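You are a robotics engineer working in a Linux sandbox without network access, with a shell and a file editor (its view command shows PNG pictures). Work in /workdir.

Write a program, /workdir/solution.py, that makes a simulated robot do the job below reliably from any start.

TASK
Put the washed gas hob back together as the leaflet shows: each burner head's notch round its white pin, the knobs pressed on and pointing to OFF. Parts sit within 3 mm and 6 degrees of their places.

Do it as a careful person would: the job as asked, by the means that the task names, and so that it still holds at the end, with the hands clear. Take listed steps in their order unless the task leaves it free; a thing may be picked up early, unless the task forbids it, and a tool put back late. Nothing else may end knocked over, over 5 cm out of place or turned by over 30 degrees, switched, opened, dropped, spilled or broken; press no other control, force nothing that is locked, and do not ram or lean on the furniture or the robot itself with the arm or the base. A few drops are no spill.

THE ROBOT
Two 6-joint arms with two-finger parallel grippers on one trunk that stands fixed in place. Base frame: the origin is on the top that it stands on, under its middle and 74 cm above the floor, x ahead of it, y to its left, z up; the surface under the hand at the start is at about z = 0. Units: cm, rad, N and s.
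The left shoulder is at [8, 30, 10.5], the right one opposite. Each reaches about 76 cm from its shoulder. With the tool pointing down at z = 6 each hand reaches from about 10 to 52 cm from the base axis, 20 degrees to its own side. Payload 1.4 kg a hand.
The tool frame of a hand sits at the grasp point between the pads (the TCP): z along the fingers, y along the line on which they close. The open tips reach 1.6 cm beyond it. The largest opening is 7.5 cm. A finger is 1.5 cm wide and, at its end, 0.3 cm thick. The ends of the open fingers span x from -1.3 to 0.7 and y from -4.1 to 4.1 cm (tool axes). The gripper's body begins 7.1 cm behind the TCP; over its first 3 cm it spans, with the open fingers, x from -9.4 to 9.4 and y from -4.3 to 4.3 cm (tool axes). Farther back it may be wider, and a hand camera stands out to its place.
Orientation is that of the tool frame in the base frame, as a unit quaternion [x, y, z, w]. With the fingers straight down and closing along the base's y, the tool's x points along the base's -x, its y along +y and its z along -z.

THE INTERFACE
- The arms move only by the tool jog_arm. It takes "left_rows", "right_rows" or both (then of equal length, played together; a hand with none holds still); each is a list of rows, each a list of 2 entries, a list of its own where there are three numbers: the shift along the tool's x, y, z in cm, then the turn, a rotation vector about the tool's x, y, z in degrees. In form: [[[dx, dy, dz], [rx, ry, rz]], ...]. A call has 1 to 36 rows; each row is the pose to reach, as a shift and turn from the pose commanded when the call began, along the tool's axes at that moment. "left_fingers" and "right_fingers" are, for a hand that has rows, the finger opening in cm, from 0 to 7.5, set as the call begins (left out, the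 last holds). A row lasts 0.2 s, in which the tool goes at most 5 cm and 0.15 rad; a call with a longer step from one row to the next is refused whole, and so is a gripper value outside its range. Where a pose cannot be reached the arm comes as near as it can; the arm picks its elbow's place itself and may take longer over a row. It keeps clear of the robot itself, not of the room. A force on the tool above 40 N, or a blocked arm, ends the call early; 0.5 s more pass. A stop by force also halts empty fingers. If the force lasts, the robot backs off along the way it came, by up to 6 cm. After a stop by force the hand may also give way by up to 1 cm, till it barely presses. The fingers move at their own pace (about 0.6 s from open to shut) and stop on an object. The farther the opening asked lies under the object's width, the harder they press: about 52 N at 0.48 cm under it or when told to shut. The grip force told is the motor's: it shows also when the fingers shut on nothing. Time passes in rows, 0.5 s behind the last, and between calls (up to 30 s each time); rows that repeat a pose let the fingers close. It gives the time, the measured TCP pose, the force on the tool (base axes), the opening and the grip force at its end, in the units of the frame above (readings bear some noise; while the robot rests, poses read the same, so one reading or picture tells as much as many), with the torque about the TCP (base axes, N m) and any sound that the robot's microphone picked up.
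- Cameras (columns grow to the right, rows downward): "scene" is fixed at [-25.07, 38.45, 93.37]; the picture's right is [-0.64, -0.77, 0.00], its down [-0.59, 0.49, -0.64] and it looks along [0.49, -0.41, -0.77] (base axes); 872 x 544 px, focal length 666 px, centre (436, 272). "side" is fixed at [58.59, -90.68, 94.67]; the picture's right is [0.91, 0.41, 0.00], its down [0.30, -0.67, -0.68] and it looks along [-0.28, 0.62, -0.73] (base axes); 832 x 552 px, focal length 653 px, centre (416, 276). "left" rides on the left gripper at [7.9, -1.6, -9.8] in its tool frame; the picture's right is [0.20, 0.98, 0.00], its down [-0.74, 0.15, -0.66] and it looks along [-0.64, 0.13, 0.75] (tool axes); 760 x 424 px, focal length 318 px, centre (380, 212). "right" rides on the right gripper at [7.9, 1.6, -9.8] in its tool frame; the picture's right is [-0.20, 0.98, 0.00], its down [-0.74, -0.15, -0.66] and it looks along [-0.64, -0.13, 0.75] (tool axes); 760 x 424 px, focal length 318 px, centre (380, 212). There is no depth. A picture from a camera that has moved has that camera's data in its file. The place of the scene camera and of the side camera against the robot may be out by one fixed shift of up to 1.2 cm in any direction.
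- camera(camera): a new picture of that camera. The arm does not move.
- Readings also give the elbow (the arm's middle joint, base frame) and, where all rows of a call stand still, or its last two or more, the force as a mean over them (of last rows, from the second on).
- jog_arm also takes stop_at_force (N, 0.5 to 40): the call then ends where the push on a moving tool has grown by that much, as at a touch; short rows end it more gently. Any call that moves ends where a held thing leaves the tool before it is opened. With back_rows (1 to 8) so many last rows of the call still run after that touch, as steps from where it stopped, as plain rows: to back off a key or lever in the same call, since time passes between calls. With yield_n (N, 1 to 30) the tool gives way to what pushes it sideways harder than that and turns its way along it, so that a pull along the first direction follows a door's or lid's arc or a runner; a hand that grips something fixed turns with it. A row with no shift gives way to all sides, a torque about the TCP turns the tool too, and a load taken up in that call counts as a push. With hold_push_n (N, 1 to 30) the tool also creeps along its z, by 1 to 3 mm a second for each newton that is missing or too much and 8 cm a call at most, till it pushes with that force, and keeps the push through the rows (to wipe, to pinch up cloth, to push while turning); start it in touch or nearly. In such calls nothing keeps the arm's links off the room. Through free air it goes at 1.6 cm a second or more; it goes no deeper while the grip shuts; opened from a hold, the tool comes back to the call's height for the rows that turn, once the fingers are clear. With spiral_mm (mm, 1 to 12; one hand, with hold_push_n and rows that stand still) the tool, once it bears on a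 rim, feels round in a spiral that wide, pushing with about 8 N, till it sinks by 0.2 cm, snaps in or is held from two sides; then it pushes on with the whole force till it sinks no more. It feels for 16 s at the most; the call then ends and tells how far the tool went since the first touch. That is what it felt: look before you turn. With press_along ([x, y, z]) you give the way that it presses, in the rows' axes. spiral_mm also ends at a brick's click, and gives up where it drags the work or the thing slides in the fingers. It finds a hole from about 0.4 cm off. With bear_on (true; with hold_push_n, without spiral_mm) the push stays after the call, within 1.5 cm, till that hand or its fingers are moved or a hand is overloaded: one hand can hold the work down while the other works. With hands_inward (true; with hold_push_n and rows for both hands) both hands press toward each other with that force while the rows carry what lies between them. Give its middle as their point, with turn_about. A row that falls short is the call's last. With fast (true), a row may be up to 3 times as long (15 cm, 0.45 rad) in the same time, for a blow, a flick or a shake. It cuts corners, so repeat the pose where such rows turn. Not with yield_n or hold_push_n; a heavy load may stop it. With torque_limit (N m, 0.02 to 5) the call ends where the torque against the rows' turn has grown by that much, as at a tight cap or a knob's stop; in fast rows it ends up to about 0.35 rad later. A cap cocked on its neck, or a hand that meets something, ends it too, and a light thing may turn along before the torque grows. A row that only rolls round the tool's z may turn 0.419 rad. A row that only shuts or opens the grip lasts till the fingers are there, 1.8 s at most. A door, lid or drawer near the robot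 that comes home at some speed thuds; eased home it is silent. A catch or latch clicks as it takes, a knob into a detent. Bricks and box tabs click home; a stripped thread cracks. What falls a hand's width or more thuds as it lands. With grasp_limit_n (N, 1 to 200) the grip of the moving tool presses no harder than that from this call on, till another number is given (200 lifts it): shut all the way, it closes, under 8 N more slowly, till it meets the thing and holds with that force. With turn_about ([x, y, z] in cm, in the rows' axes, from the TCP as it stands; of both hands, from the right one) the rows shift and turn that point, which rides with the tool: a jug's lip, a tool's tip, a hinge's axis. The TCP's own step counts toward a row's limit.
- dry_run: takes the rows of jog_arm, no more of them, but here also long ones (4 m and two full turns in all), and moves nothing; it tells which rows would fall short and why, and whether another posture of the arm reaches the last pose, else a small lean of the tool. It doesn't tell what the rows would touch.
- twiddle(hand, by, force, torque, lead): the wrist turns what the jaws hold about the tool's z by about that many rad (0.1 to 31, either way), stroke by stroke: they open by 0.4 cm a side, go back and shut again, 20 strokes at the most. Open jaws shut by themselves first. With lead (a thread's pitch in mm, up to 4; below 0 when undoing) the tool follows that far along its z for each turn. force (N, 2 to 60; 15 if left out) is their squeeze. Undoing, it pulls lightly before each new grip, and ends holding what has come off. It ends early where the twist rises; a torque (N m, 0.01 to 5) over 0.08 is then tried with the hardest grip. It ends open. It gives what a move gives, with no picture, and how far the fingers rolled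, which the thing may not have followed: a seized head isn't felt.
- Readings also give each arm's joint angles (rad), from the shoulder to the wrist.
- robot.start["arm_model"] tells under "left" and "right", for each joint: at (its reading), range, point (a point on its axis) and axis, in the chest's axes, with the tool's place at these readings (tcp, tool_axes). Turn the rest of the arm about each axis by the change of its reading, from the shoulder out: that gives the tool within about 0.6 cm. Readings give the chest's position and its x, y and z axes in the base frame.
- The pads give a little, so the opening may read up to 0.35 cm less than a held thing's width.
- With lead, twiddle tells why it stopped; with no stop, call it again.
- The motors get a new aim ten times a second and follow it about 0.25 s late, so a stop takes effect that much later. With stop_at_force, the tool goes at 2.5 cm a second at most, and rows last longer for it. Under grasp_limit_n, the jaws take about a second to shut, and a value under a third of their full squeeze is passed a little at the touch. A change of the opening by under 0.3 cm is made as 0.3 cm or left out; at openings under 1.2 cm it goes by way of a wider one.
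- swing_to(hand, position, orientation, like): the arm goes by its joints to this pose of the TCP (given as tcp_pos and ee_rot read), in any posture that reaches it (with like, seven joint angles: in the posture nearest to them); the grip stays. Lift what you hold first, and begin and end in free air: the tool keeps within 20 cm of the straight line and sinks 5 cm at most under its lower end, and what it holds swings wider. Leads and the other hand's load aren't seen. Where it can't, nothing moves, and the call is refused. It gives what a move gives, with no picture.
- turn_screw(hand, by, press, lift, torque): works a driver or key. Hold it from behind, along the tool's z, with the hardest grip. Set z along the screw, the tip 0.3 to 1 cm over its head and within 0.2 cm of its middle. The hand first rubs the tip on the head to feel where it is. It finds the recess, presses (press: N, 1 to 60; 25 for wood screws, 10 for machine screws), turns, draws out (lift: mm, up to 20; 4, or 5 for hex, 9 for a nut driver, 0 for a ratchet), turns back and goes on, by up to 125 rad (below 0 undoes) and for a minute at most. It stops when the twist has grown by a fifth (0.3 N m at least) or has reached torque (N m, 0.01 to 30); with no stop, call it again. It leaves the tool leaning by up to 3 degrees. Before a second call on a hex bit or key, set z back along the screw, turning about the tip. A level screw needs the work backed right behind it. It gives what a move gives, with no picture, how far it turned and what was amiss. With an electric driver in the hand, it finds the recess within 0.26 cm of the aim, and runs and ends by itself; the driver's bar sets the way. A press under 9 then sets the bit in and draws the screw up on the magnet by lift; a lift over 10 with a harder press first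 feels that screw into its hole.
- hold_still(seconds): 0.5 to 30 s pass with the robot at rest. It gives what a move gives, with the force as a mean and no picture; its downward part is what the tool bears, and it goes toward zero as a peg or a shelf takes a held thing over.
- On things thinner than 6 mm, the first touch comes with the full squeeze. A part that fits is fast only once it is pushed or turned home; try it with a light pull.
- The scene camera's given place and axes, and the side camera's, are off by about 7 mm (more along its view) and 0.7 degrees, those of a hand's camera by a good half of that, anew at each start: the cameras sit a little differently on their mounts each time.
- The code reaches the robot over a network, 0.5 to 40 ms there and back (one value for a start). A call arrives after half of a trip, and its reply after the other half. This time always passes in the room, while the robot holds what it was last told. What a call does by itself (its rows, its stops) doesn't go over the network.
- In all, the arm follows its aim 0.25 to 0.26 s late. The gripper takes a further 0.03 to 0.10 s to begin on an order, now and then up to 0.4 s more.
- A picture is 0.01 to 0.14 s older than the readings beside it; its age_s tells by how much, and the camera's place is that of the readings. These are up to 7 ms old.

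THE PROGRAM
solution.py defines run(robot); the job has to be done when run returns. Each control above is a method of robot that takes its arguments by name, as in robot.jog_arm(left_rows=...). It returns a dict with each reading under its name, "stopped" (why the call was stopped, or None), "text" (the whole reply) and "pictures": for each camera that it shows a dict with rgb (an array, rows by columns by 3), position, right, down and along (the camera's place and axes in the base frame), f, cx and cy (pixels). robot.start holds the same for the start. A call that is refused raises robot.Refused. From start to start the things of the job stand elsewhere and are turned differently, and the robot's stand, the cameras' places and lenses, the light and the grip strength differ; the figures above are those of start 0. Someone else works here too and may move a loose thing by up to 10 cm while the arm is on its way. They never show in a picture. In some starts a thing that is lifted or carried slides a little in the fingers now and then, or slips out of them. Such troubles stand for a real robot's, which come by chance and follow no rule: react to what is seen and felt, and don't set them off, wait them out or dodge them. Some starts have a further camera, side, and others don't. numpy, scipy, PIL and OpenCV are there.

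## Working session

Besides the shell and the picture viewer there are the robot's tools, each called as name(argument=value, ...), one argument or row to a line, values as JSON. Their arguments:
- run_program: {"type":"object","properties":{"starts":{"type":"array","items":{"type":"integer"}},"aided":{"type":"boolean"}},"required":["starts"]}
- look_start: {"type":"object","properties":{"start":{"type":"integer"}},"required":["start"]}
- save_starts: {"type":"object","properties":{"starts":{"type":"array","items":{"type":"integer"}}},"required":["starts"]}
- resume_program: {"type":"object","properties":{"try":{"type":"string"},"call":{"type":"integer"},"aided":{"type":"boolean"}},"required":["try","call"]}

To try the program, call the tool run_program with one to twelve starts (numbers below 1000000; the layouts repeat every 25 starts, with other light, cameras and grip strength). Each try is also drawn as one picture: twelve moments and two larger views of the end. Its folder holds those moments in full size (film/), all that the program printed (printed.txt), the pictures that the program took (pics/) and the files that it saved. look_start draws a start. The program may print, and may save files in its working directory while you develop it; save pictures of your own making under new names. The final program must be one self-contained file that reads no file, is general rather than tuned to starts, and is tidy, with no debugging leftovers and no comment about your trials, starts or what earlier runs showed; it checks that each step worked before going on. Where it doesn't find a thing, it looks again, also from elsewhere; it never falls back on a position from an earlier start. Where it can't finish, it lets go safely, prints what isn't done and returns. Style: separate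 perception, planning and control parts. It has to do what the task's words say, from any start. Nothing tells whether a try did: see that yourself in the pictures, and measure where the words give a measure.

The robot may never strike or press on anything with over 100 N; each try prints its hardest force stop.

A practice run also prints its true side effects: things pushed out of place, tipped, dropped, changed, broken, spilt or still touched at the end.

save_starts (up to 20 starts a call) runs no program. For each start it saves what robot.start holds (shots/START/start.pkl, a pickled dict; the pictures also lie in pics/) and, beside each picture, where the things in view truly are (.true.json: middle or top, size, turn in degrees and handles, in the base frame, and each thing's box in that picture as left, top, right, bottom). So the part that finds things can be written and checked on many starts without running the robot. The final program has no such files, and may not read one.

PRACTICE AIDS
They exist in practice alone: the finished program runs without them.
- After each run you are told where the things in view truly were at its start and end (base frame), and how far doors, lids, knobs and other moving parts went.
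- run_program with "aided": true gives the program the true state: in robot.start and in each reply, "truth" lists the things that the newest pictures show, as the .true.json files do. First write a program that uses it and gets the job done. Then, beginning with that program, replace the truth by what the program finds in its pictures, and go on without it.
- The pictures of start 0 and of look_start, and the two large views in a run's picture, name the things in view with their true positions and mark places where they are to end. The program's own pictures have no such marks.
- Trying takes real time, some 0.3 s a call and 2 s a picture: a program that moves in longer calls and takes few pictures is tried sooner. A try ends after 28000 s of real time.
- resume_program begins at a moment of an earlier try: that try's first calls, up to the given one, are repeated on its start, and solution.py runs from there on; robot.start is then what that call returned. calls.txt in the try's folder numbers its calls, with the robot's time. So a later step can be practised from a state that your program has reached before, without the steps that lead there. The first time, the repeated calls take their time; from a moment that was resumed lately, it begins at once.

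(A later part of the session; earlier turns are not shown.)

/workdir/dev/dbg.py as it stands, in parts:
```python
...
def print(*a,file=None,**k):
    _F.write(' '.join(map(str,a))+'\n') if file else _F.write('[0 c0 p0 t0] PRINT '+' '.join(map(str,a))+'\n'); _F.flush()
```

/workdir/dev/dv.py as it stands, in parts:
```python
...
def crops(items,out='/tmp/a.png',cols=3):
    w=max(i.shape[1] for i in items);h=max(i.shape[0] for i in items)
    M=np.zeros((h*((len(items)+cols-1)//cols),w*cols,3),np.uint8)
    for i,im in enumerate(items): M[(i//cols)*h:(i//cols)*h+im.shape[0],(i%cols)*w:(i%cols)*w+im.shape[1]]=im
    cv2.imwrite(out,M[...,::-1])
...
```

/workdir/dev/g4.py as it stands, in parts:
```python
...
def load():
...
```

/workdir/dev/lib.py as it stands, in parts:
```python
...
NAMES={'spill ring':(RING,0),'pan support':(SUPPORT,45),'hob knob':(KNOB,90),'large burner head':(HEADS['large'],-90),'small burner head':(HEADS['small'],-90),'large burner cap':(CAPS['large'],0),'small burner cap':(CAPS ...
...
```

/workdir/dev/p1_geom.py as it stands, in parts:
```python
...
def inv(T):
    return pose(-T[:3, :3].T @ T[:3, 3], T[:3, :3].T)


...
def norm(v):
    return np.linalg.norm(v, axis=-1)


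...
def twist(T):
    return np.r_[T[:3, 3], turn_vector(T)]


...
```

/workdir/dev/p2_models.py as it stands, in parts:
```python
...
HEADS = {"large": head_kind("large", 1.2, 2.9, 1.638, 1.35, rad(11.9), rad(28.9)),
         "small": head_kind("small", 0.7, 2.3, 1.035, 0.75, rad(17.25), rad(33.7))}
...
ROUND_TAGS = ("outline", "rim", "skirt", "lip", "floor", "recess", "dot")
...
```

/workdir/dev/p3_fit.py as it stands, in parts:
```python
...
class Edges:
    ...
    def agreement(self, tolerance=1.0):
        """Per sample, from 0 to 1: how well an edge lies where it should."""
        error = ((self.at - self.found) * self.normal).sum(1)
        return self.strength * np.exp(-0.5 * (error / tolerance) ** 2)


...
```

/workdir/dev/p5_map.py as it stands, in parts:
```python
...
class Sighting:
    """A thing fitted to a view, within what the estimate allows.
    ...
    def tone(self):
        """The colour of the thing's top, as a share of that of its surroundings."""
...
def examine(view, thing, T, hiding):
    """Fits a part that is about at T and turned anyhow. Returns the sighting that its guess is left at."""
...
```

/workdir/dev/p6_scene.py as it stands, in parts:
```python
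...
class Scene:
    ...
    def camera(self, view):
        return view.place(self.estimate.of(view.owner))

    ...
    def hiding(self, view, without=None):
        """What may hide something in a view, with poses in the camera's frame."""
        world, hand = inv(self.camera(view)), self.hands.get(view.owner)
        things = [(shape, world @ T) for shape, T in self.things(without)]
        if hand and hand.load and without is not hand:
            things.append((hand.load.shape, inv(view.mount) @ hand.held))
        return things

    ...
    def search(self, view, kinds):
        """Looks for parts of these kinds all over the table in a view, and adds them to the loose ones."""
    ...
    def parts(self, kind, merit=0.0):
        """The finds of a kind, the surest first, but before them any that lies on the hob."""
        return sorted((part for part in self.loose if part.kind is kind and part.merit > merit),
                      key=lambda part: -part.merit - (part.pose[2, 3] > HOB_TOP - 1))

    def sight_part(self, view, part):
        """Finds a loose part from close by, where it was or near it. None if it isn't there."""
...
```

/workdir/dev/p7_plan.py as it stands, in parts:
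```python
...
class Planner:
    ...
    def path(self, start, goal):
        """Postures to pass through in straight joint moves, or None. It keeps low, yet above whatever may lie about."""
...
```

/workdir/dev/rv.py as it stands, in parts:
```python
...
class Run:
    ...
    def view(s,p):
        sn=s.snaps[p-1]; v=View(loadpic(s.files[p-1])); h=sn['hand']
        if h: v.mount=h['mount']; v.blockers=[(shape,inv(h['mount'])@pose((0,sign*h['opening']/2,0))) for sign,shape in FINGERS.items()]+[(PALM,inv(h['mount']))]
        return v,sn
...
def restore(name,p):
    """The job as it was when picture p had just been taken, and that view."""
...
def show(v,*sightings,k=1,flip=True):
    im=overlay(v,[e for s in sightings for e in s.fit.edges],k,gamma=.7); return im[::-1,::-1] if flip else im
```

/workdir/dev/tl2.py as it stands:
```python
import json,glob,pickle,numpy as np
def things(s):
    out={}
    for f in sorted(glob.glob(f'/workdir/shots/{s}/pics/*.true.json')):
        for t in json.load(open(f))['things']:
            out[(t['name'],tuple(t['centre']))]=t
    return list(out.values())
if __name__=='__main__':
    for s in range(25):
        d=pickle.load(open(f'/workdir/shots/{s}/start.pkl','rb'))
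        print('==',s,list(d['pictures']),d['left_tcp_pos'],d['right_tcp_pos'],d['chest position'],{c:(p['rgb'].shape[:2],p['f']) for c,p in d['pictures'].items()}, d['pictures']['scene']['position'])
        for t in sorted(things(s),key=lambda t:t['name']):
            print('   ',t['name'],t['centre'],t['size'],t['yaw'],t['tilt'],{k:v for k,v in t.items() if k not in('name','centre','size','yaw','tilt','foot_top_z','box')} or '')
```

```bash
cd /workdir/dev; cat sm tr rv.py s6.py ed.py build.py lib.py; ls ../runs | tail -12
```

```text
#!/usr/bin/env python3
# sm BATCH : one summary line for each run
import sys,glob,re
for d in sorted(glob.glob(f'/workdir/runs/{sys.argv[1]}_*'),key=lambda d:int(d.split('start')[1])):
    try: L=open(d+'/trace.txt').read().split('\n')
    except OSError: print(d,'no trace'); continue
    t=re.findall(r' t(\d+)\]',L[-2]); s=''
    for l in L:
        if '] pick' in l: s+=' '+l.split('] pick ')[1][0]+re.search(r'lean (-?\d+)',l)[1]
        if 'bear down' in l: s+='.'
        if 'put down' in l: s+='v'
        if 'CONFIRMED' in l: s+='+'
        if 'MISHAP' in l: s+='!'
    print(d.split('_')[-1],'t',*t,'ok',s.count('+'),s)
    for l in L:
        if 'MISHAP' in l or 'Error' in l: print('     ',re.sub(r'^\[\d+ ','[',l)[:130])
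#!/bin/bash
# tr RUN [pattern-to-keep] [from] [count]
grep -v "measure\|hob sc\|engage" /workdir/runs/$1/trace.txt | grep -E "${2:-.}" | tail -n +${3:-1} | head -n ${4:-60} | cut -c1-${W:-150}
from lib import *
KN={k.name:k for k in KINDS}
class Run:
    def __init__(s,name):
        s.dir=f"/workdir/runs/{name}"; s.log,s.snaps=pickle.load(open(s.dir+'/log.pkl','rb'))
        s.files=[f for f in sorted(glob.glob(s.dir+'/pics/*.png'),key=lambda f:int(os.path.basename(f).split('_')[0])) if not os.path.basename(f).startswith('000')]
        s.files=s.files[len(s.files)-len(s.snaps):]
    def view(s,p):
        sn=s.snaps[p-1]; v=View(loadpic(s.files[p-1])); h=sn['hand']
        if h: v.mount=h['mount']; v.blockers=[(shape,inv(h['mount'])@pose((0,sign*h['opening']/2,0))) for sign,shape in FINGERS.items()]+[(PALM,inv(h['mount']))]
        return v,sn
    def draw(s,p,extra=(),k=2,gamma=.7,hob=True):
        v,sn=s.view(p); h=sn['hand']; W=inv(sn['camera']); items=list(extra)
        if h and h['load']: items.append((KN[h['load']].shape,inv(h['mount'])@h['held']))
        if hob and p<len(s.snaps) and sn['hob'] is not None:
            items+=[(HOB.shape,W@sn['hob'])]+[(KN[n].shape,W@sn['hob']@T) for n,T in sn['placed']]
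        return overlay(v,[Edges(v,sh,T,[i for i in items if i[0] is not sh or i[1] is not T]).measure(2) for sh,T in items],k,gamma=gamma)
if __name__=='__main__':
    r=Run(sys.argv[1]); mode=sys.argv[2]; ps=list(map(int,sys.argv[3:]))
    if mode=='raw': crops([r.view(p)[0].rgb.astype(np.uint8)[::-1,::-1] for p in ps],cols=2)
    else: crops([r.draw(p,hob=mode=='hob')[::-1,::-1] for p in ps],cols=1)
class _Robot:
    class Refused(Exception): pass
def restore(name,p):
    """The job as it was when picture p had just been taken, and that view."""
    r=Run(name); snaps=pickle.load(open(r.dir+'/snaps.pkl','rb')) if os.path.exists(r.dir+'/snaps.pkl') else r.snaps
    sn=snaps[p-1]; S=sn['state']; rob=_Robot(); rob.start=start(int(name.split('start')[1])%25); j=Job(rob); sc=j.scene; things=[]
    for t in S['things']:
        T=Thing(sc.estimate,KN.get(t['kind'],HOB)); vars(T).update({k:v for k,v in t.items() if k!='kind'}); things.append(T)
    sc.hob,sc.loose=things[0],things[1:]; sc.estimate.mean=S['mean'].copy(); sc.estimate.covariance=S['cov'].copy()
    sc.estimate.owners=[o if isinstance(o,str) else things[o] if o>=0 else None for o in S['owners']]
    for s in sc.hands:
        if len(sc.estimate.index(s))==9:
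            E=sc.estimate; E.mean=np.r_[E.mean,0,0]; E.covariance=block_diag(E.covariance,np.eye(2)*float(os.environ.get('TILT',1e-5))**2); E.owners+=[s,s]
    sc.placed=[(KN[n].shape,T) for n,T in sn['placed']]
    for s,h in S['hands'].items():
        H=sc.hands[s]; vars(H).update(h); H.load=KN.get(h['load'])
        if h['hold']: H.hold=Hold.__new__(Hold); vars(H.hold).update(h['hold'])
    j.open_seats=[s for s in j.open_seats if s.name in S['open']]; j.busy=sc.hands.get(S['busy']); j.truth=sn['truth']
    return j,sc.view(sn['name'],loadpic(r.files[p-1]))
def show(v,*sightings,k=1,flip=True):
    im=overlay(v,[e for s in sightings for e in s.fit.edges],k,gamma=.7); return im[::-1,::-1] if flip else im
from lib import *
import re
# for each gauge/inspect: measured off vs true off
H=pickle.load(open('hobs.pkl','rb'))
def truepose(t):
    k,dy=NAMES[t['name']]; return k,np.array(t['centre'])-(0,0,t['size'][2]/2),t['tilt'],t['yaw']+dy
for d in sorted(glob.glob(f'/workdir/runs/{sys.argv[1]}_*')):
    log,sn=pickle.load(open(d+'/log.pkl','rb')); n=int(d.split('start')[1])%25; seat=None; after=False
    P=H[n][0]; print(d[-8:],twist(P))
    for l in open(d+'/trace.txt'):
        if '] insert' in l: seat=[s for st in STEPS for s in st if s.name==l.split('] insert ')[1].strip()][0]
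        if 'bear down' in l: after=True
        m=re.match(r'\[\d+ c\d+ p(\d+).*?\]\s+(gauge|inspect) (.*?\))',l)
        if m and seat and re.search(sys.argv[2],seat.name):
            p=int(m[1]); S=P@seat.pose
            c=[truepose(t) for t in sn[p-1]['truth'] if t['name'] in NAMES and NAMES[t['name']][0] is seat.kind]
            if not c: continue
            k,at,tilt,yaw=min(c,key=lambda e:norm(e[1]-S[:3,3]))
            if after or m[2]=='inspect': print('  ',p,seat.name[4:9],m[2],m[3],'true',apply(inv(S),at),tilt,round(wrap(yaw-np.degrees(yaw_of(S)),360)))
            after=False
def sub(f,a,b,n=1):
    s=open(f).read(); assert s.count(a)>=1,(f,a); open(f,'w').write(s.replace(a,b) if n==0 else s.replace(a,b,n))
def between(f,a,b,new):
    s=open(f).read(); i=s.index(a); j=s.index(b,i+1) if b else len(s); open(f,'w').write(s[:i]+new+s[j:])
import glob,sys
src=''.join(open(f).read().rstrip('\n')+'\n\n\n' for f in sorted(glob.glob('/workdir/dev/p[0-9]*_*.py')))
src=src.rstrip('\n')+'\n'
for extra in sys.argv[1:]: src+='\n\n'+open('/workdir/dev/'+extra).read()
open('/workdir/solution.py','w').write(src); compile(src,'solution.py','exec'); print(len(src.splitlines()),'lines')
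import json,pickle,glob,sys,os,time
PARTS=sorted(glob.glob('/workdir/dev/p[0-9]*_*.py'))
for _f in PARTS: exec(compile(open(_f).read(),_f,'exec'))
from dv import loadpic,crops,zoom,overlay
from tl2 import things as true_things
np.set_printoptions(suppress=True,linewidth=200,precision=2)
def start(n): return pickle.load(open(f'/workdir/shots/{n}/start.pkl','rb'))
NAMES={'spill ring':(RING,0),'pan support':(SUPPORT,45),'hob knob':(KNOB,90),'large burner head':(HEADS['large'],-90),'small burner head':(HEADS['small'],-90),'large burner cap':(CAPS['large'],0),'small burner cap':(CAPS['small'],0)}
def true_parts(ts):
    out=[]
    for t in ts:
        if t['name'] in NAMES:
            k,dy=NAMES[t['name']]; c=t['centre']
            if not any(k is k2 and np.hypot(T[0,3]-c[0],T[1,3]-c[1])<1 for k2,T in out): out.append((k,flat(c[0],c[1],0,rad(t['yaw']+dy))))
    return out
019_start20
019_start21
019_start22
019_start23
020_start12
020_start13
020_start16
020_start17
020_start18
020_start19
020_start20
020_start22
```

```bash
cd /workdir/dev; ./sm 020; W=170 ./tr 020_start19 . 1 400 | grep -n "p4[0-9] \|p5[0-9] " | head -50; ls ../runs/020_start19
```

```text
start12 t 646 ok 10  r15.+ r15.+ r35.+ r5.+ r15.+ r15.+ r25.+ l30.+ r15.+ r10.+
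start13 t 834 ok 10  r20.+ r15.+ r15v. r15.+ r10.+ r20.+ r35! l5! l5v. r20.+ l30.+! r25.+ l30.+ r25v. r10.+
      [c229 p67 t388] MISHAP in play the right arm was stopped (stopped in row 5 (right hand): the held thing left the tool; the command
      [c240 p70 t401] MISHAP in watch the small burner cap isn't where it was
      [c342 p97 t583] MISHAP in watch the pan support isn't where it was
start16 t 842 ok 10  l10! r20.+! r20.+ l10.+ r40v. r20.+ r20.+ r30.+ r60!v!v! r25.+ l15.+ r10.+ r10.+
      [c39 p13 t52] MISHAP in play the left arm was stopped (stopped in row 5 (left hand): the held thing left the tool; the commanded p
      [c92 p29 t138] MISHAP in watch the spill ring isn't where it was
      [c306 p90 t516] MISHAP in pick the pan support isn't seen in the fingers
      [c310 p91 t527] MISHAP in put_down the pan support isn't seen in the fingers
      [c313 p92 t533] MISHAP in put_down the pan support isn't seen in the fingers
start17 t 972 ok 10  l20.+ l15.+ l20.+ l20.+ l20.+ l30.+ l55...!! l25.+ r45v. l25.+ l10.+ l10.+
      [c284 p86 t588] MISHAP in confirm the small burner's pan support doesn't sit right
      [c288 p87 t596] MISHAP in watch the pan support isn't where it was
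start18 t 735 ok 10  l25.+ l15.+ l15.+ l10.+ l25.+ l15.+ l35....+ l60!v. l25.+ l15.+ l5.+
      [c278 p84 t503] MISHAP in play the left arm was stopped (stopped in row 6 (left hand): the arm was blocked; the commanded pose is 
start19 t 958 ok 3  r15.+ r15.+ r5! r15.+ r0! r30! r20!!!!!!!!!!!!!!!!!!!
      [c108 p34 t183] MISHAP in play the right arm was stopped (stopped in row 9 (right hand): the held thing left the tool; the command
      [c152 p47 t287] MISHAP in play the right arm was stopped (stopped in row 5 (right hand): the held thing left the tool; the command
      [c168 p52 t375] MISHAP in watch the small burner head isn't where it was
      [c176 p54 t416] MISHAP in watch the small burner head isn't where it was
      [c250 p75 t582] MISHAP in serve there is no way to bring the small burner head to its place
      [c280 p84 t647] MISHAP in serve there is no way to bring the small burner head to its place
      [c283 p85 t657] MISHAP in watch the small burner head isn't where it was
      [c288 p86 t673] MISHAP in watch the small burner head isn't where it was
      [c291 p87 t698] MISHAP in watch the small burner head isn't where it was
      [c298 p88 t728] MISHAP in serve there is no way to bring the small burner head to its place
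      [c301 p89 t736] MISHAP in watch the small burner head isn't where it was
      [c304 p90 t752] MISHAP in serve there is no way to bring the small burner head to its place
      [c307 p91 t761] MISHAP in serve there is no way to bring the small burner head to its place
      [c310 p92 t770] MISHAP in serve there is no way to bring the small burner head to its place
      [c313 p93 t776] MISHAP in serve there is no way to bring the small burner head to its place
      [c316 p94 t783] MISHAP in serve there is no way to bring the small burner head to its place
      [c319 p95 t789] MISHAP in serve there is no way to bring the small burner head to its place
      [c322 p96 t796] MISHAP in serve there is no way to bring the small burner head to its place
      [c325 p97 t803] MISHAP in serve there is no way to bring the small burner head to its place
      [c328 p98 t811] MISHAP in serve there is no way to bring the small burner head to its place
      [c331 p99 t818] MISHAP in watch the small burner head isn't where it was
      [c388 p116 t932] MISHAP in locate what looked like a small burner head is out of reach
start20 t 771 ok 10  r20.+ r20.+ r20.+ r10.+ r20.+ r30.+ l35.+ r30..+ r5v. r10.+ r0.+
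start22 t 644 ok 10  l15.+ l15.+ l10.+ l15.+ l15.+ l30.+ l40.+ l25.+ l10.+ l5.+
52:[328 c126 p40 t233]   held vs plan (0.11 0.02 0.01 | 0.0 0.1 0.7) width 5.64
53:[328 c126 p40 t233] insert the large burner head
54:[336 c129 p41 t237]   gauge (0.45 -0.18 3.17 | 0.0 0.0 0.1) lag [-0.35  0.06  0.25] w 5.64
55:[347 c132 p42 t244]   gauge (-0.10 0.10 1.72 | 0.0 0.2 -0.1) lag [-0.03  0.04  0.06] w 5.64
56:[347 c132 p42 t244]   bear down 5
57:[361 c136 p43 t256]   gauge (0.09 -0.09 0.11 | -0.1 0.1 0.3) lag [-0.02 -0.05  0.24] w 5.64
58:[372 c141 p44 t264]   inspect (0.09 -0.05 0.12 | -0.2 0.3 -0.0)
59:[372 c141 p44 t264] CONFIRMED the large burner head (0.03 -0.01 0.00 | 0.0 -0.0 -0.0)
60:[372 c141 p44 t264] === serve the small burner head rss 332 cpu 93
61:[381 c144 p45 t271]   watch small burner head sc 0.85 n 169 sur 0.6 dbt 3.08 (13.69 -50.20 0.02 | -0.0 0.3 -63.0) in tool (4.59 -0.08 7.84 | -
62:[381 c144 p45 t271] pick right cost 2.6 lean 0 at [-0.04 -0.06  2.62] open 6.6
63:[386 c147 p46 t277]   watch small burner head sc 0.90 n 167 sur 0.7 dbt 0.19 (13.74 -50.16 0.06 | 0.1 0.3 -62.9) in tool (0.27 0.09 6.47 | -1
64:[391 c150 p47 t283]   watch small burner head sc 0.86 n 166 sur 1.2 dbt 0.16 (13.86 -50.20 0.06 | 0.1 0.2 -62.7) in tool (0.27 0.03 2.62 | 15
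65:[396 c152 p47 t287] RECOVER right small burner head w 0.0 at [ 13.68 -49.99   6.4 ]
66:[398 c155 p48 t289]     hob None
67:[417 c155 p48 t289] comb right sca(17,13)0.81 psu(55,20)0.81 psu(49,-73)0.74 she(73,52)0.54 kkn(55,44)0.57 lca(33,-68)0.80 kkn(17,-13)0.85 kkn(24,-47)0.89 she*(2,-52)0.57
68:[417 c155 p48 t289] === serve the small burner head rss 332 cpu 112
69:[472 c159 p49 t310] comb right sca(17,13)0.81 psu(55,20)0.81 psu(49,-73)0.74 she(73,52)0.54 kkn(55,44)0.57 lca(33,-68)0.80 kkn(17,-13)0.85 kkn(24,-47)0.89 she*(2,-52)0.57
70:[487 c162 p50 t346]     hob None
71:[517 c162 p50 t346] comb right sca(17,13)0.81 psu(55,20)0.81 psu(49,-73)0.74 she(73,52)0.54 kkn(55,44)0.57 lca(33,-68)0.80 kkn(17,-13)0.85 kkn(24,-47)0.89 she*(2,-52)0.57
72:[532 c165 p51 t369]   watch small burner head sc 0.70 n 158 sur 0.2 dbt 3.07 (-9.20 -47.75 0.65 | 9.0 -38.0 -24.5) in tool (2.69 -0.09 10.00 | 
73:[532 c165 p51 t369] pick right cost 2.8 lean 30 at [ 0.27 -0.04  2.78] open 6.6
74:[543 c168 p52 t375]     hob None
75:[565 c168 p52 t375] comb right sca(17,13)0.81 psu(55,20)0.81 psu(49,-73)0.74 she(73,52)0.54 kkn(55,44)0.57 lca(33,-68)0.80 kkn(17,-13)0.85 kkn(24,-47)0.89 she*(2,-52)0.57
76:[565 c168 p52 t375] MISHAP in watch the small burner head isn't where it was
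78:[565 c168 p52 t375] RECOVER right None w 6.6 at [-13.31 -47.9    6.06]
79:[565 c168 p52 t375] === serve the small burner head rss 354 cpu 185
80:[599 c173 p53 t410]   watch small burner head sc 0.68 n 158 sur 0.3 dbt 3.06 (-21.61 -30.88 2.84 | -58.8 -35.2 -54.2) in tool (-5.22 -2.51 6.02 | 
81:[599 c173 p53 t410] pick right cost 0.7 lean 20 at [0.04 0.01 2.77] open 6.6
82:[605 c176 p54 t416]     hob None
83:[660 c176 p54 t416] comb right sca(17,13)0.81 psu(55,20)0.81 psu(49,-73)0.74 she(73,52)0.54 kkn(55,44)0.57 lca(33,-68)0.80 kkn(17,-13)0.85 kkn(24,-47)0.89 she*(2,-52)0.57
84:[660 c176 p54 t416] MISHAP in watch the small burner head isn't where it was
86:[660 c176 p54 t416] RECOVER right None w 6.6 at [-21.53 -24.9    5.8 ]
87:[673 c177 p54 t448] === serve the small burner head rss 354 cpu 227
88:[684 c182 p55 t460]     hob None
89:[688 c182 p55 t460] comb right sca(17,13)0.81 psu(55,20)0.81 psu(49,-73)0.74 she(73,52)0.54 kkn(55,44)0.57 lca(33,-68)0.80 kkn(17,-13)0.85 kkn(24,-47)0.89 she*(2,-52)0.57
90:[694 c186 p56 t469]     hob None
91:[695 c186 p56 t469] comb right sca(17,13)0.81 psu(55,20)0.81 psu(49,-73)0.74 she(73,52)0.54 kkn(55,44)0.57 lca(33,-68)0.80 kkn(17,-13)0.85 kkn(24,-47)0.89 she*(2,-52)0.57
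calls.txt
film
film.png
log.pkl
pics
printed.txt
solution.py
trace.txt
```

```bash
cd /workdir/dev; cat > /tmp/q.py <<'E'
from rv import *
r=Run('020_start19')
for p in (47,48,49,50,51,52,53,54,75,84,85):
    sn=r.snaps[p-1]
    print(p,sn['name'],[(t['name'],t['centre'],t['size'],t['tilt'],t['yaw']) for t in (sn['truth'] or []) if 'small burner head' in t['name']])
for i in range(148,156):
    n,k,rep=r.log[i]
    print(i,n,{a:(len(b) if isinstance(b,list) else b) for a,b in k.items()}, rep['text'][:600] if isinstance(rep,dict) else rep)
crops([r.view(p)[0].rgb[::-1,::-1] for p in (47,48,51,52,53,54)],cols=2)
E
PYTHONPATH=. python3 /tmp/q.py
```

```text
Traceback (most recent call last):
  File "/tmp/q.py", line 1, in <module>
    from rv import *
  File "/workdir/dev/rv.py", line 1, in <module>
    from lib import *
  File "/workdir/dev/lib.py", line 3, in <module>
    for _f in PARTS: exec(compile(open(_f).read(),_f,'exec'))
                     ~~~~^^^^^^^^^^^^^^^^^^^^^^^^^^^^^^^^^^^^
  File "/workdir/dev/p1_geom.py", line 6, in <module>
    import cv2
ModuleNotFoundError: No module named 'cv2'
```

View /tmp/a.png

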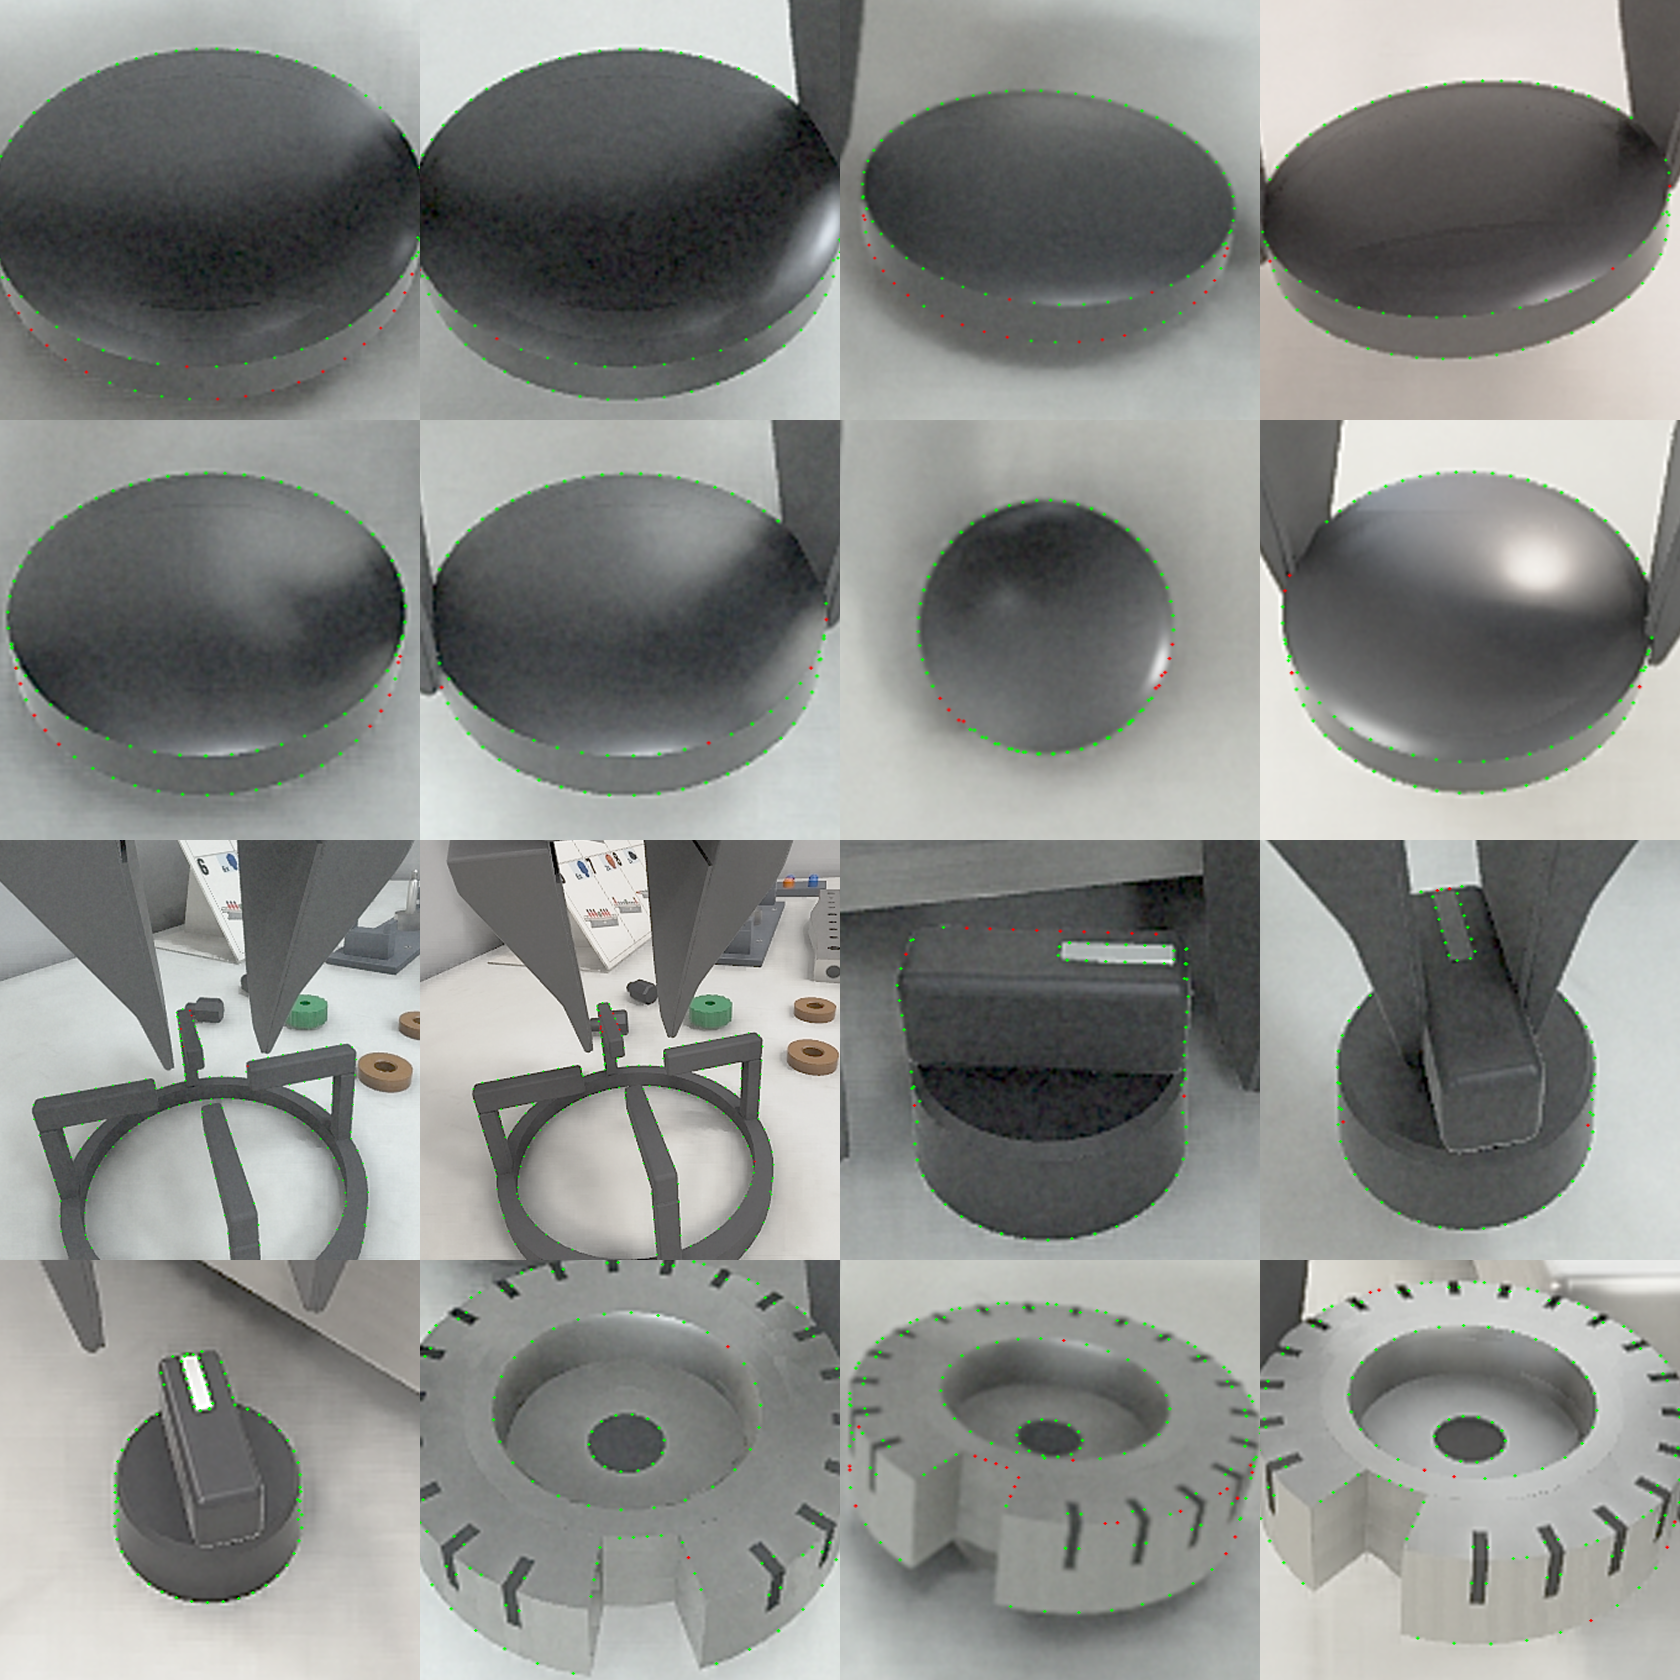

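```bash
cd /workdir/dev; echo $PYTHONPATH; cat > py <<'E'
#!/bin/bash
cd /workdir/dev; PYTHONPATH=/workdir/dev:$PYTHONPATH exec python3 "$@"
E
chmod +x py; ./py /tmp/q.py
```

```text
47 right [('small burner head', [13.6, -49.7, 1.3], [4.5, 4.4, 2.6], 0, 27.0)]
48 right [('small burner head', [12.6, -48.2, 2.2], [4.5, 4.4, 2.6], 90, 64.0)]
49 right [('small burner head', [12.6, -48.2, 2.2], [4.5, 4.4, 2.6], 90, 64.0)]
50 right [('small burner head', [12.6, -48.2, 2.2], [4.5, 4.4, 2.6], 90, 64.0)]
51 right [('small burner head', [12.6, -48.2, 2.2], [4.5, 4.4, 2.6], 90, 64.0)]
52 right [('small burner head', [12.6, -48.2, 2.2], [4.5, 4.4, 2.6], 90, 64.0)]
53 right [('small burner head', [12.6, -48.2, 2.2], [4.5, 4.4, 2.6], 90, 64.0)]
54 right [('small burner head', [12.6, -48.2, 2.2], [4.5, 4.4, 2.6], 90, 64.0)]
75 right [('small burner head', [12.6, -48.2, 2.2], [4.5, 4.4, 2.6], 90, 64.0)]
84 right [('small burner head', [12.6, -48.2, 2.2], [4.5, 4.4, 2.6], 90, 64.0)]
85 right [('small burner head', [12.6, -48.2, 2.2], [4.5, 4.4, 2.6], 90, 64.0)]
148 jog_arm {'right_rows': 27} t: 282.9
left_tcp_pos: [14.99, 37.5, 14.37]
left_ee_rot: [-0.339, 0.929, 0.052, 0.139]
left_contact_force: [0.3, -0.2, 0.6]
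left_moment: [0.0, -0.04, 0.0]
left_gripper_width: 7.49
left_finger_force: 0.0
left_joint angles: [-0.693, -0.703, 0.0, 2.192, 1.354, 1.574, 0.005]
left_elbow: [-5.6, 20.39, 30.6]
right_tcp_pos: [12.99, -50.7, 3.27]
right_ee_rot: [0.997, -0.073, -0.002, 0.015]
right_contact_force: [-0.4, 1.3, -0.2]
right_moment: [0.01, 0.0, 0.02]
right_gripper_width: 6.6
right_finger_force: 0.1
right_joint angles: [-1.433, -0.232, 0.0, 2.403, 0.941, 1.581, 1.857]
right_elbow: [5.41, -26.0
149 camera {'camera': 'right'} taken
150 jog_arm {'right_rows': 2, 'right_fingers': 0.0} t: 284.7
left_tcp_pos: [14.99, 37.5, 14.37]
left_ee_rot: [-0.339, 0.929, 0.052, 0.139]
left_contact_force: [0.0, 0.0, 0.0]
left_moment: [0.04, 0.02, -0.03]
left_gripper_width: 7.49
left_finger_force: 0.0
left_joint angles: [-0.693, -0.703, 0.0, 2.192, 1.354, 1.574, 0.005]
left_elbow: [-5.6, 20.39, 30.6]
right_tcp_pos: [12.9, -50.7, 3.29]
right_ee_rot: [0.997, -0.073, -0.002, 0.016]
right_contact_force: [-0.2, 0.6, -0.2]
right_moment: [0.01, -0.01, 0.0]
right_gripper_width: 4.37
right_finger_force: 54.7
right_joint angles: [-1.435, -0.232, 0.0, 2.403, 0.941, 1.581, 1.854]
right_elbow: [5.51, -2
151 jog_arm {'right_rows': 5} t: 286.8
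left_tcp_pos: [14.99, 37.5, 14.37]
left_ee_rot: [-0.339, 0.929, 0.052, 0.139]
left_contact_force: [0.1, 0.8, -0.4]
left_moment: [-0.01, -0.01, 0.01]
left_gripper_width: 7.49
left_finger_force: 0.0
left_joint angles: [-0.693, -0.703, 0.0, 2.192, 1.354, 1.574, 0.005]
left_elbow: [-5.6, 20.39, 30.6]
right_tcp_pos: [13.01, -50.5, 6.99]
right_ee_rot: [0.997, -0.07, -0.003, 0.011]
right_contact_force: [-0.9, -0.2, -0.3]
right_moment: [0.0, -0.01, 0.01]
right_gripper_width: 0.0
right_finger_force: 42.3
right_joint angles: [-1.429, -0.276, 0.0, 2.281, 1.115, 1.581, 1.855]
right_elbow: [5.3, -
152 swing_to {'hand': 'right', 'position': 3, 'orientation': 4, 'like': 7} t: 287.5
left_tcp_pos: [14.99, 37.5, 14.37]
left_ee_rot: [-0.339, 0.929, 0.052, 0.139]
left_contact_force: [-0.4, -0.2, 0.4]
left_moment: [0.03, 0.02, -0.05]
left_gripper_width: 7.49
left_finger_force: 0.1
left_joint angles: [-0.693, -0.703, 0.0, 2.192, 1.354, 1.574, 0.005]
left_elbow: [-5.6, 20.39, 30.6]
right_tcp_pos: [13.01, -50.5, 6.99]
right_ee_rot: [0.997, -0.07, -0.003, 0.011]
right_contact_force: [-0.1, 0.1, -0.1]
right_moment: [0.02, -0.03, -0.03]
right_gripper_width: 0.0
right_finger_force: 42.4
right_joint angles: [-1.429, -0.276, 0.0, 2.281, 1.115, 1.581, 1.855]
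right_elbow: [5.3, 
153 jog_arm {'right_rows': 2, 'right_fingers': 7.5} t: 288.8
left_tcp_pos: [14.99, 37.5, 14.37]
left_ee_rot: [-0.339, 0.929, 0.052, 0.139]
left_contact_force: [-0.8, -0.2, 0.2]
left_mean force: [-0.08, 0.24, -0.22]
left_moment: [-0.02, 0.01, 0.03]
left_gripper_width: 7.49
left_finger_force: 0.1
left_joint angles: [-0.693, -0.703, 0.0, 2.192, 1.354, 1.574, 0.005]
left_elbow: [-5.6, 20.39, 30.6]
right_tcp_pos: [12.97, -50.51, 6.99]
right_ee_rot: [0.997, -0.072, -0.003, 0.011]
right_contact_force: [0.6, -1.4, -0.4]
right_mean force: [0.1, -0.07, -0.12]
right_moment: [0.01, 0.0, 0.0]
right_gripper_width: 7.5
right_finger_force: 0.1
right_joint angl
154 camera {'camera': 'right'} taken
155 dry_run {'right_rows': 24} every row is in reach
```

View /tmp/a.png

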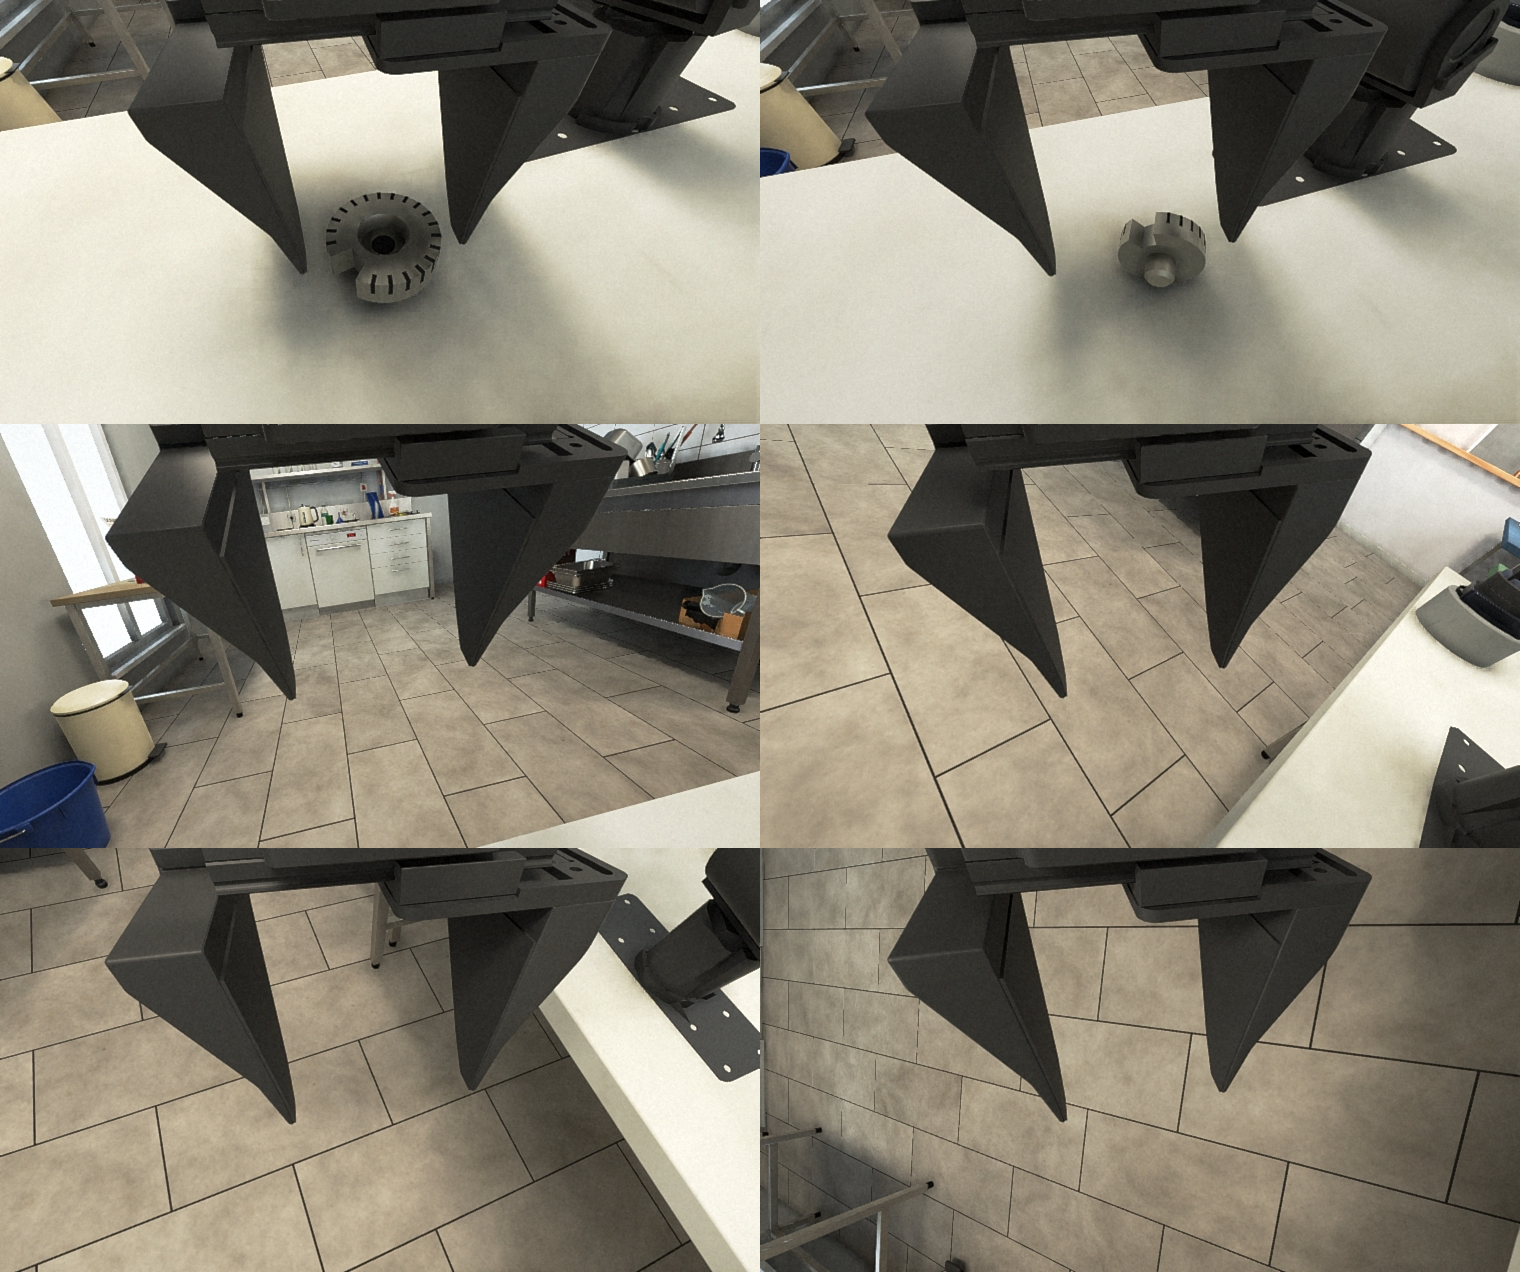

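```bash
cd /workdir/dev; cat > s23.py <<'E'
from lib import *
import re
for d in sorted(glob.glob('/workdir/runs/*/log.pkl')):
    d=os.path.dirname(d)
    if int(os.path.basename(d)[:3])<int(sys.argv[1]): continue
    try: log,sn=pickle.load(open(d+'/log.pkl','rb'))
    except Exception as e: continue
    for i,(n,k,rep) in enumerate(log):
        if isinstance(rep,dict) and rep.get('stopped') and 'left the tool' in rep['stopped']:
            side='left' if 'left hand' in rep['stopped'] else 'right'
            b=[s for s in sn if s['call']<=i][-1]; a=[s for s in sn if s['call']>i][:2]
            tcp=np.array(rep[side+'_tcp_pos'])
            def near(s,name=None): 
                c=[t for t in (s['truth'] or []) if t['name'] in NAMES and (name is None or t['name']==name)]
                return min(c,key=lambda t:norm(np.array(t['centre'][:2])-tcp[:2])) if c else None
            name=b['hand']['load'] if b['hand'] and b['hand']['load'] else (near(b) or {}).get('name')
            name={'knob':'hob knob'}.get(name,name)
            t=a and near(a[-1],name)
            print(d[-11:],i,name,'row',re.search(r'row (\d+)',rep['stopped'])[1],'of',len(k[side+'_rows']),'tcp',tcp,'->',t and (t['centre'],t['tilt']))
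E
./py s23.py 10
```

```text
/016_start5 109 spill ring row 7 of 14 tcp [37.33 -4.54 14.61] -> ([26.5, -0.9, 0.9], 0)
/016_start5 289 pan support row 6 of 6 tcp [47.54 19.76 14.1 ] -> ([48.8, 18.3, 3.1], 0)
/017_start4 133 large burner cap row 5 of 5 tcp [20.26  4.73  6.36] -> ([19.2, 5.4, 0.8], 0)
/017_start4 149 large burner cap row 5 of 5 tcp [18.53  4.61  5.81] -> ([19.2, 5.7, 0.8], 0)
/017_start7 288 pan support row 5 of 5 tcp [30.52 25.64 11.23] -> ([32.2, 22.3, 3.1], 0)
020_start13 228 small burner cap row 5 of 5 tcp [32.83 22.15  6.34] -> ([33.6, 22.1, 0.8], 0)
020_start16 38 spill ring row 5 of 5 tcp [21.35 12.05  6.13] -> ([17.6, 9.3, 0.9], 0)
020_start19 107 large burner head row 9 of 16 tcp [25.85 -6.61 15.37] -> ([19.9, -0.8, 1.3], 0)
020_start19 151 small burner head row 5 of 5 tcp [ 13.01 -50.5    6.99] -> ([12.6, -48.2, 2.2], 90)
```

```bash
cd /workdir/dev; cat > /tmp/q.py <<'E'
from rv import *
j,v=restore('020_start19',51); sc=j.scene
part=[p for p in sc.loose if p.astray][0]; print(twist(part.pose))
s=sc.sight_part(v,part); print(s and (s.score,s.shown,s.resolution,s.tone(),twist(s.pose)))
crops([show(v,s,k=2)] if s else [v.rgb],cols=1)
E
./py /tmp/q.py
```

```text
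[  2.01 -52.08   1.53  -0.13  -0.55   0.48]
None
```

View /tmp/a.png

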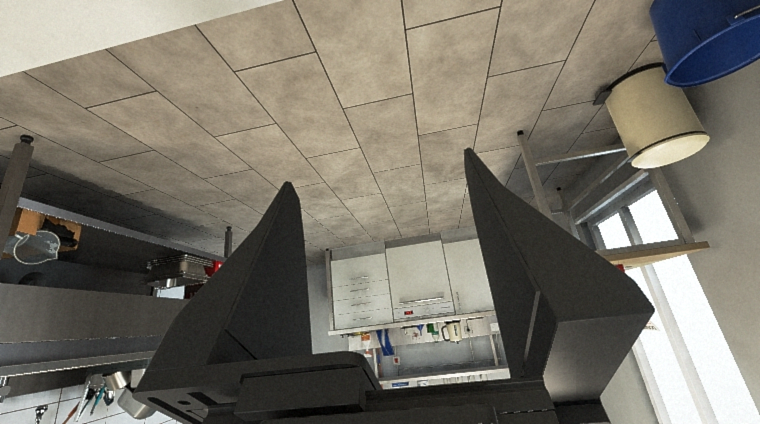

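```bash
cd /workdir/dev; ls ../runs/020_start19/pics | grep png | sed -n '48,60p'; ls ../runs/020_start19/pics | grep -c png; cat > /tmp/q.py <<'E'
from rv import *
r=Run('020_start19'); print(len(r.snaps),len(r.files),r.files[50])
j,v=restore('020_start19',51); sc=j.scene
part=[p for p in sc.loose if p.astray][0]; hiding=sc.hiding(v,part); before=part.pose
s=Sighting(v, part.near(before, 1.0), hiding=hiding, tags=ROUND_TAGS); print(s.score,twist(s.pose))
s2=examine(v,part,s.pose,hiding); print(s2.score,s2.shown,s2.tone(),twist(s2.pose), twist(inv(sc.camera(v))@r.snaps[50]['camera']))
print(twist(sc.camera(v)), twist(v.told))
crops([show(v,s,s2,k=2)],cols=1)
E
./py /tmp/q.py; grep -n " p5[01] " ../runs/020_start19/trace.txt | cut -c1-150
```

```text
170_right.png
174_right.png
177_right.png
181_right.png
186_right.png
191_right.png
195_right.png
199_right.png
202_right.png
208_right.png
211_right.png
218_right.png
222_right.png
120
116 116 /workdir/runs/020_start19/pics/199_right.png
0.0 [  2.01 -52.08   1.53  -0.13  -0.55   0.48]
0.0 0.0 [1. 1. 1.] [  2.01 -52.08   1.53  -0.13  -0.55   0.48] [0. 0. 0. 0. 0. 0.]
[  5.25 -49.47  15.54   1.26  -1.63  -1.04] [  4.29 -49.81  15.87   1.2   -1.64  -1.02]
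133:[487 c162 p50 t346]     hob None
134:[517 c162 p50 t346] comb right sca(17,13)0.81 psu(55,20)0.81 psu(49,-73)0.74 she(73,52)0.54 kkn(55,44)0.57 lca(33,-68)0.80 kkn(17,-13)0.85 kkn(24,
135:[517 c162 p50 t346] engage right [ 0.16  0.74 -0.03  1.44 -0.4  -1.29] [ 0.91 -0.24 -0.44 -0.   -0.02]
136:[532 c165 p51 t369]   watch small burner head sc 0.70 n 158 sur 0.2 dbt 3.07 (-9.20 -47.75 0.65 | 9.0 -38.0 -24.5) in tool (2.69 -0.09 10.00 | 
137:[532 c165 p51 t369] pick right cost 2.8 lean 30 at [ 0.27 -0.04  2.78] open 6.6
138:[532 c165 p51 t369] engage right [ 0.16  0.74 -0.03  1.44 -0.4  -1.29] [ 0.92 -0.24 -0.44 -0.   -0.02]
```

```bash
cd /workdir/dev; cat > /tmp/q.py <<'E'
from rv import *
ims=[]
for p in (51,53):
    j,v=restore('020_start19',p); sc=j.scene
    part=sc.parts(HEADS['small'])[0]; print(twist(part.pose),part.merit)
    s=sc.sight_part(v,part); print(s and (s.score,s.shown,s.resolution,s.tone(),twist(s.pose),s.agreement('dot'),s.agreement('slot'),s.agreement('recess'),s.agreement('outline')))
    ims.append(show(v,s,k=2))
crops(ims,cols=1)
E
./py /tmp/q.py
```

```text
[ -6.7  -47.52   1.44   0.01  -0.68   0.  ] 0.6846280233940685
(np.float64(0.700089445369108), 1.0, np.float64(17.016157529383296), array([0.94, 0.95, 0.95], dtype=float32), array([ -9.2 , -47.75,   0.65,   0.16,  -0.66,  -0.43]), np.float64(0.0), np.float64(0.49724888433934084), np.float64(0.9636860834879906), np.float64(0.7021498752807392))
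[-25.01 -33.54   1.23  -0.47  -0.     0.  ] 0.7208552298868818
(np.float64(0.682582903836613), 1.0, np.float64(15.046861150148178), array([0.82, 0.81, 0.81], dtype=float32), array([-21.61, -30.88,   2.84,  -1.03,  -0.62,  -0.95]), np.float64(0.0), np.float64(0.4609725647011615), np.float64(0.9650984658359757), np.float64(0.6890320059372973))
```

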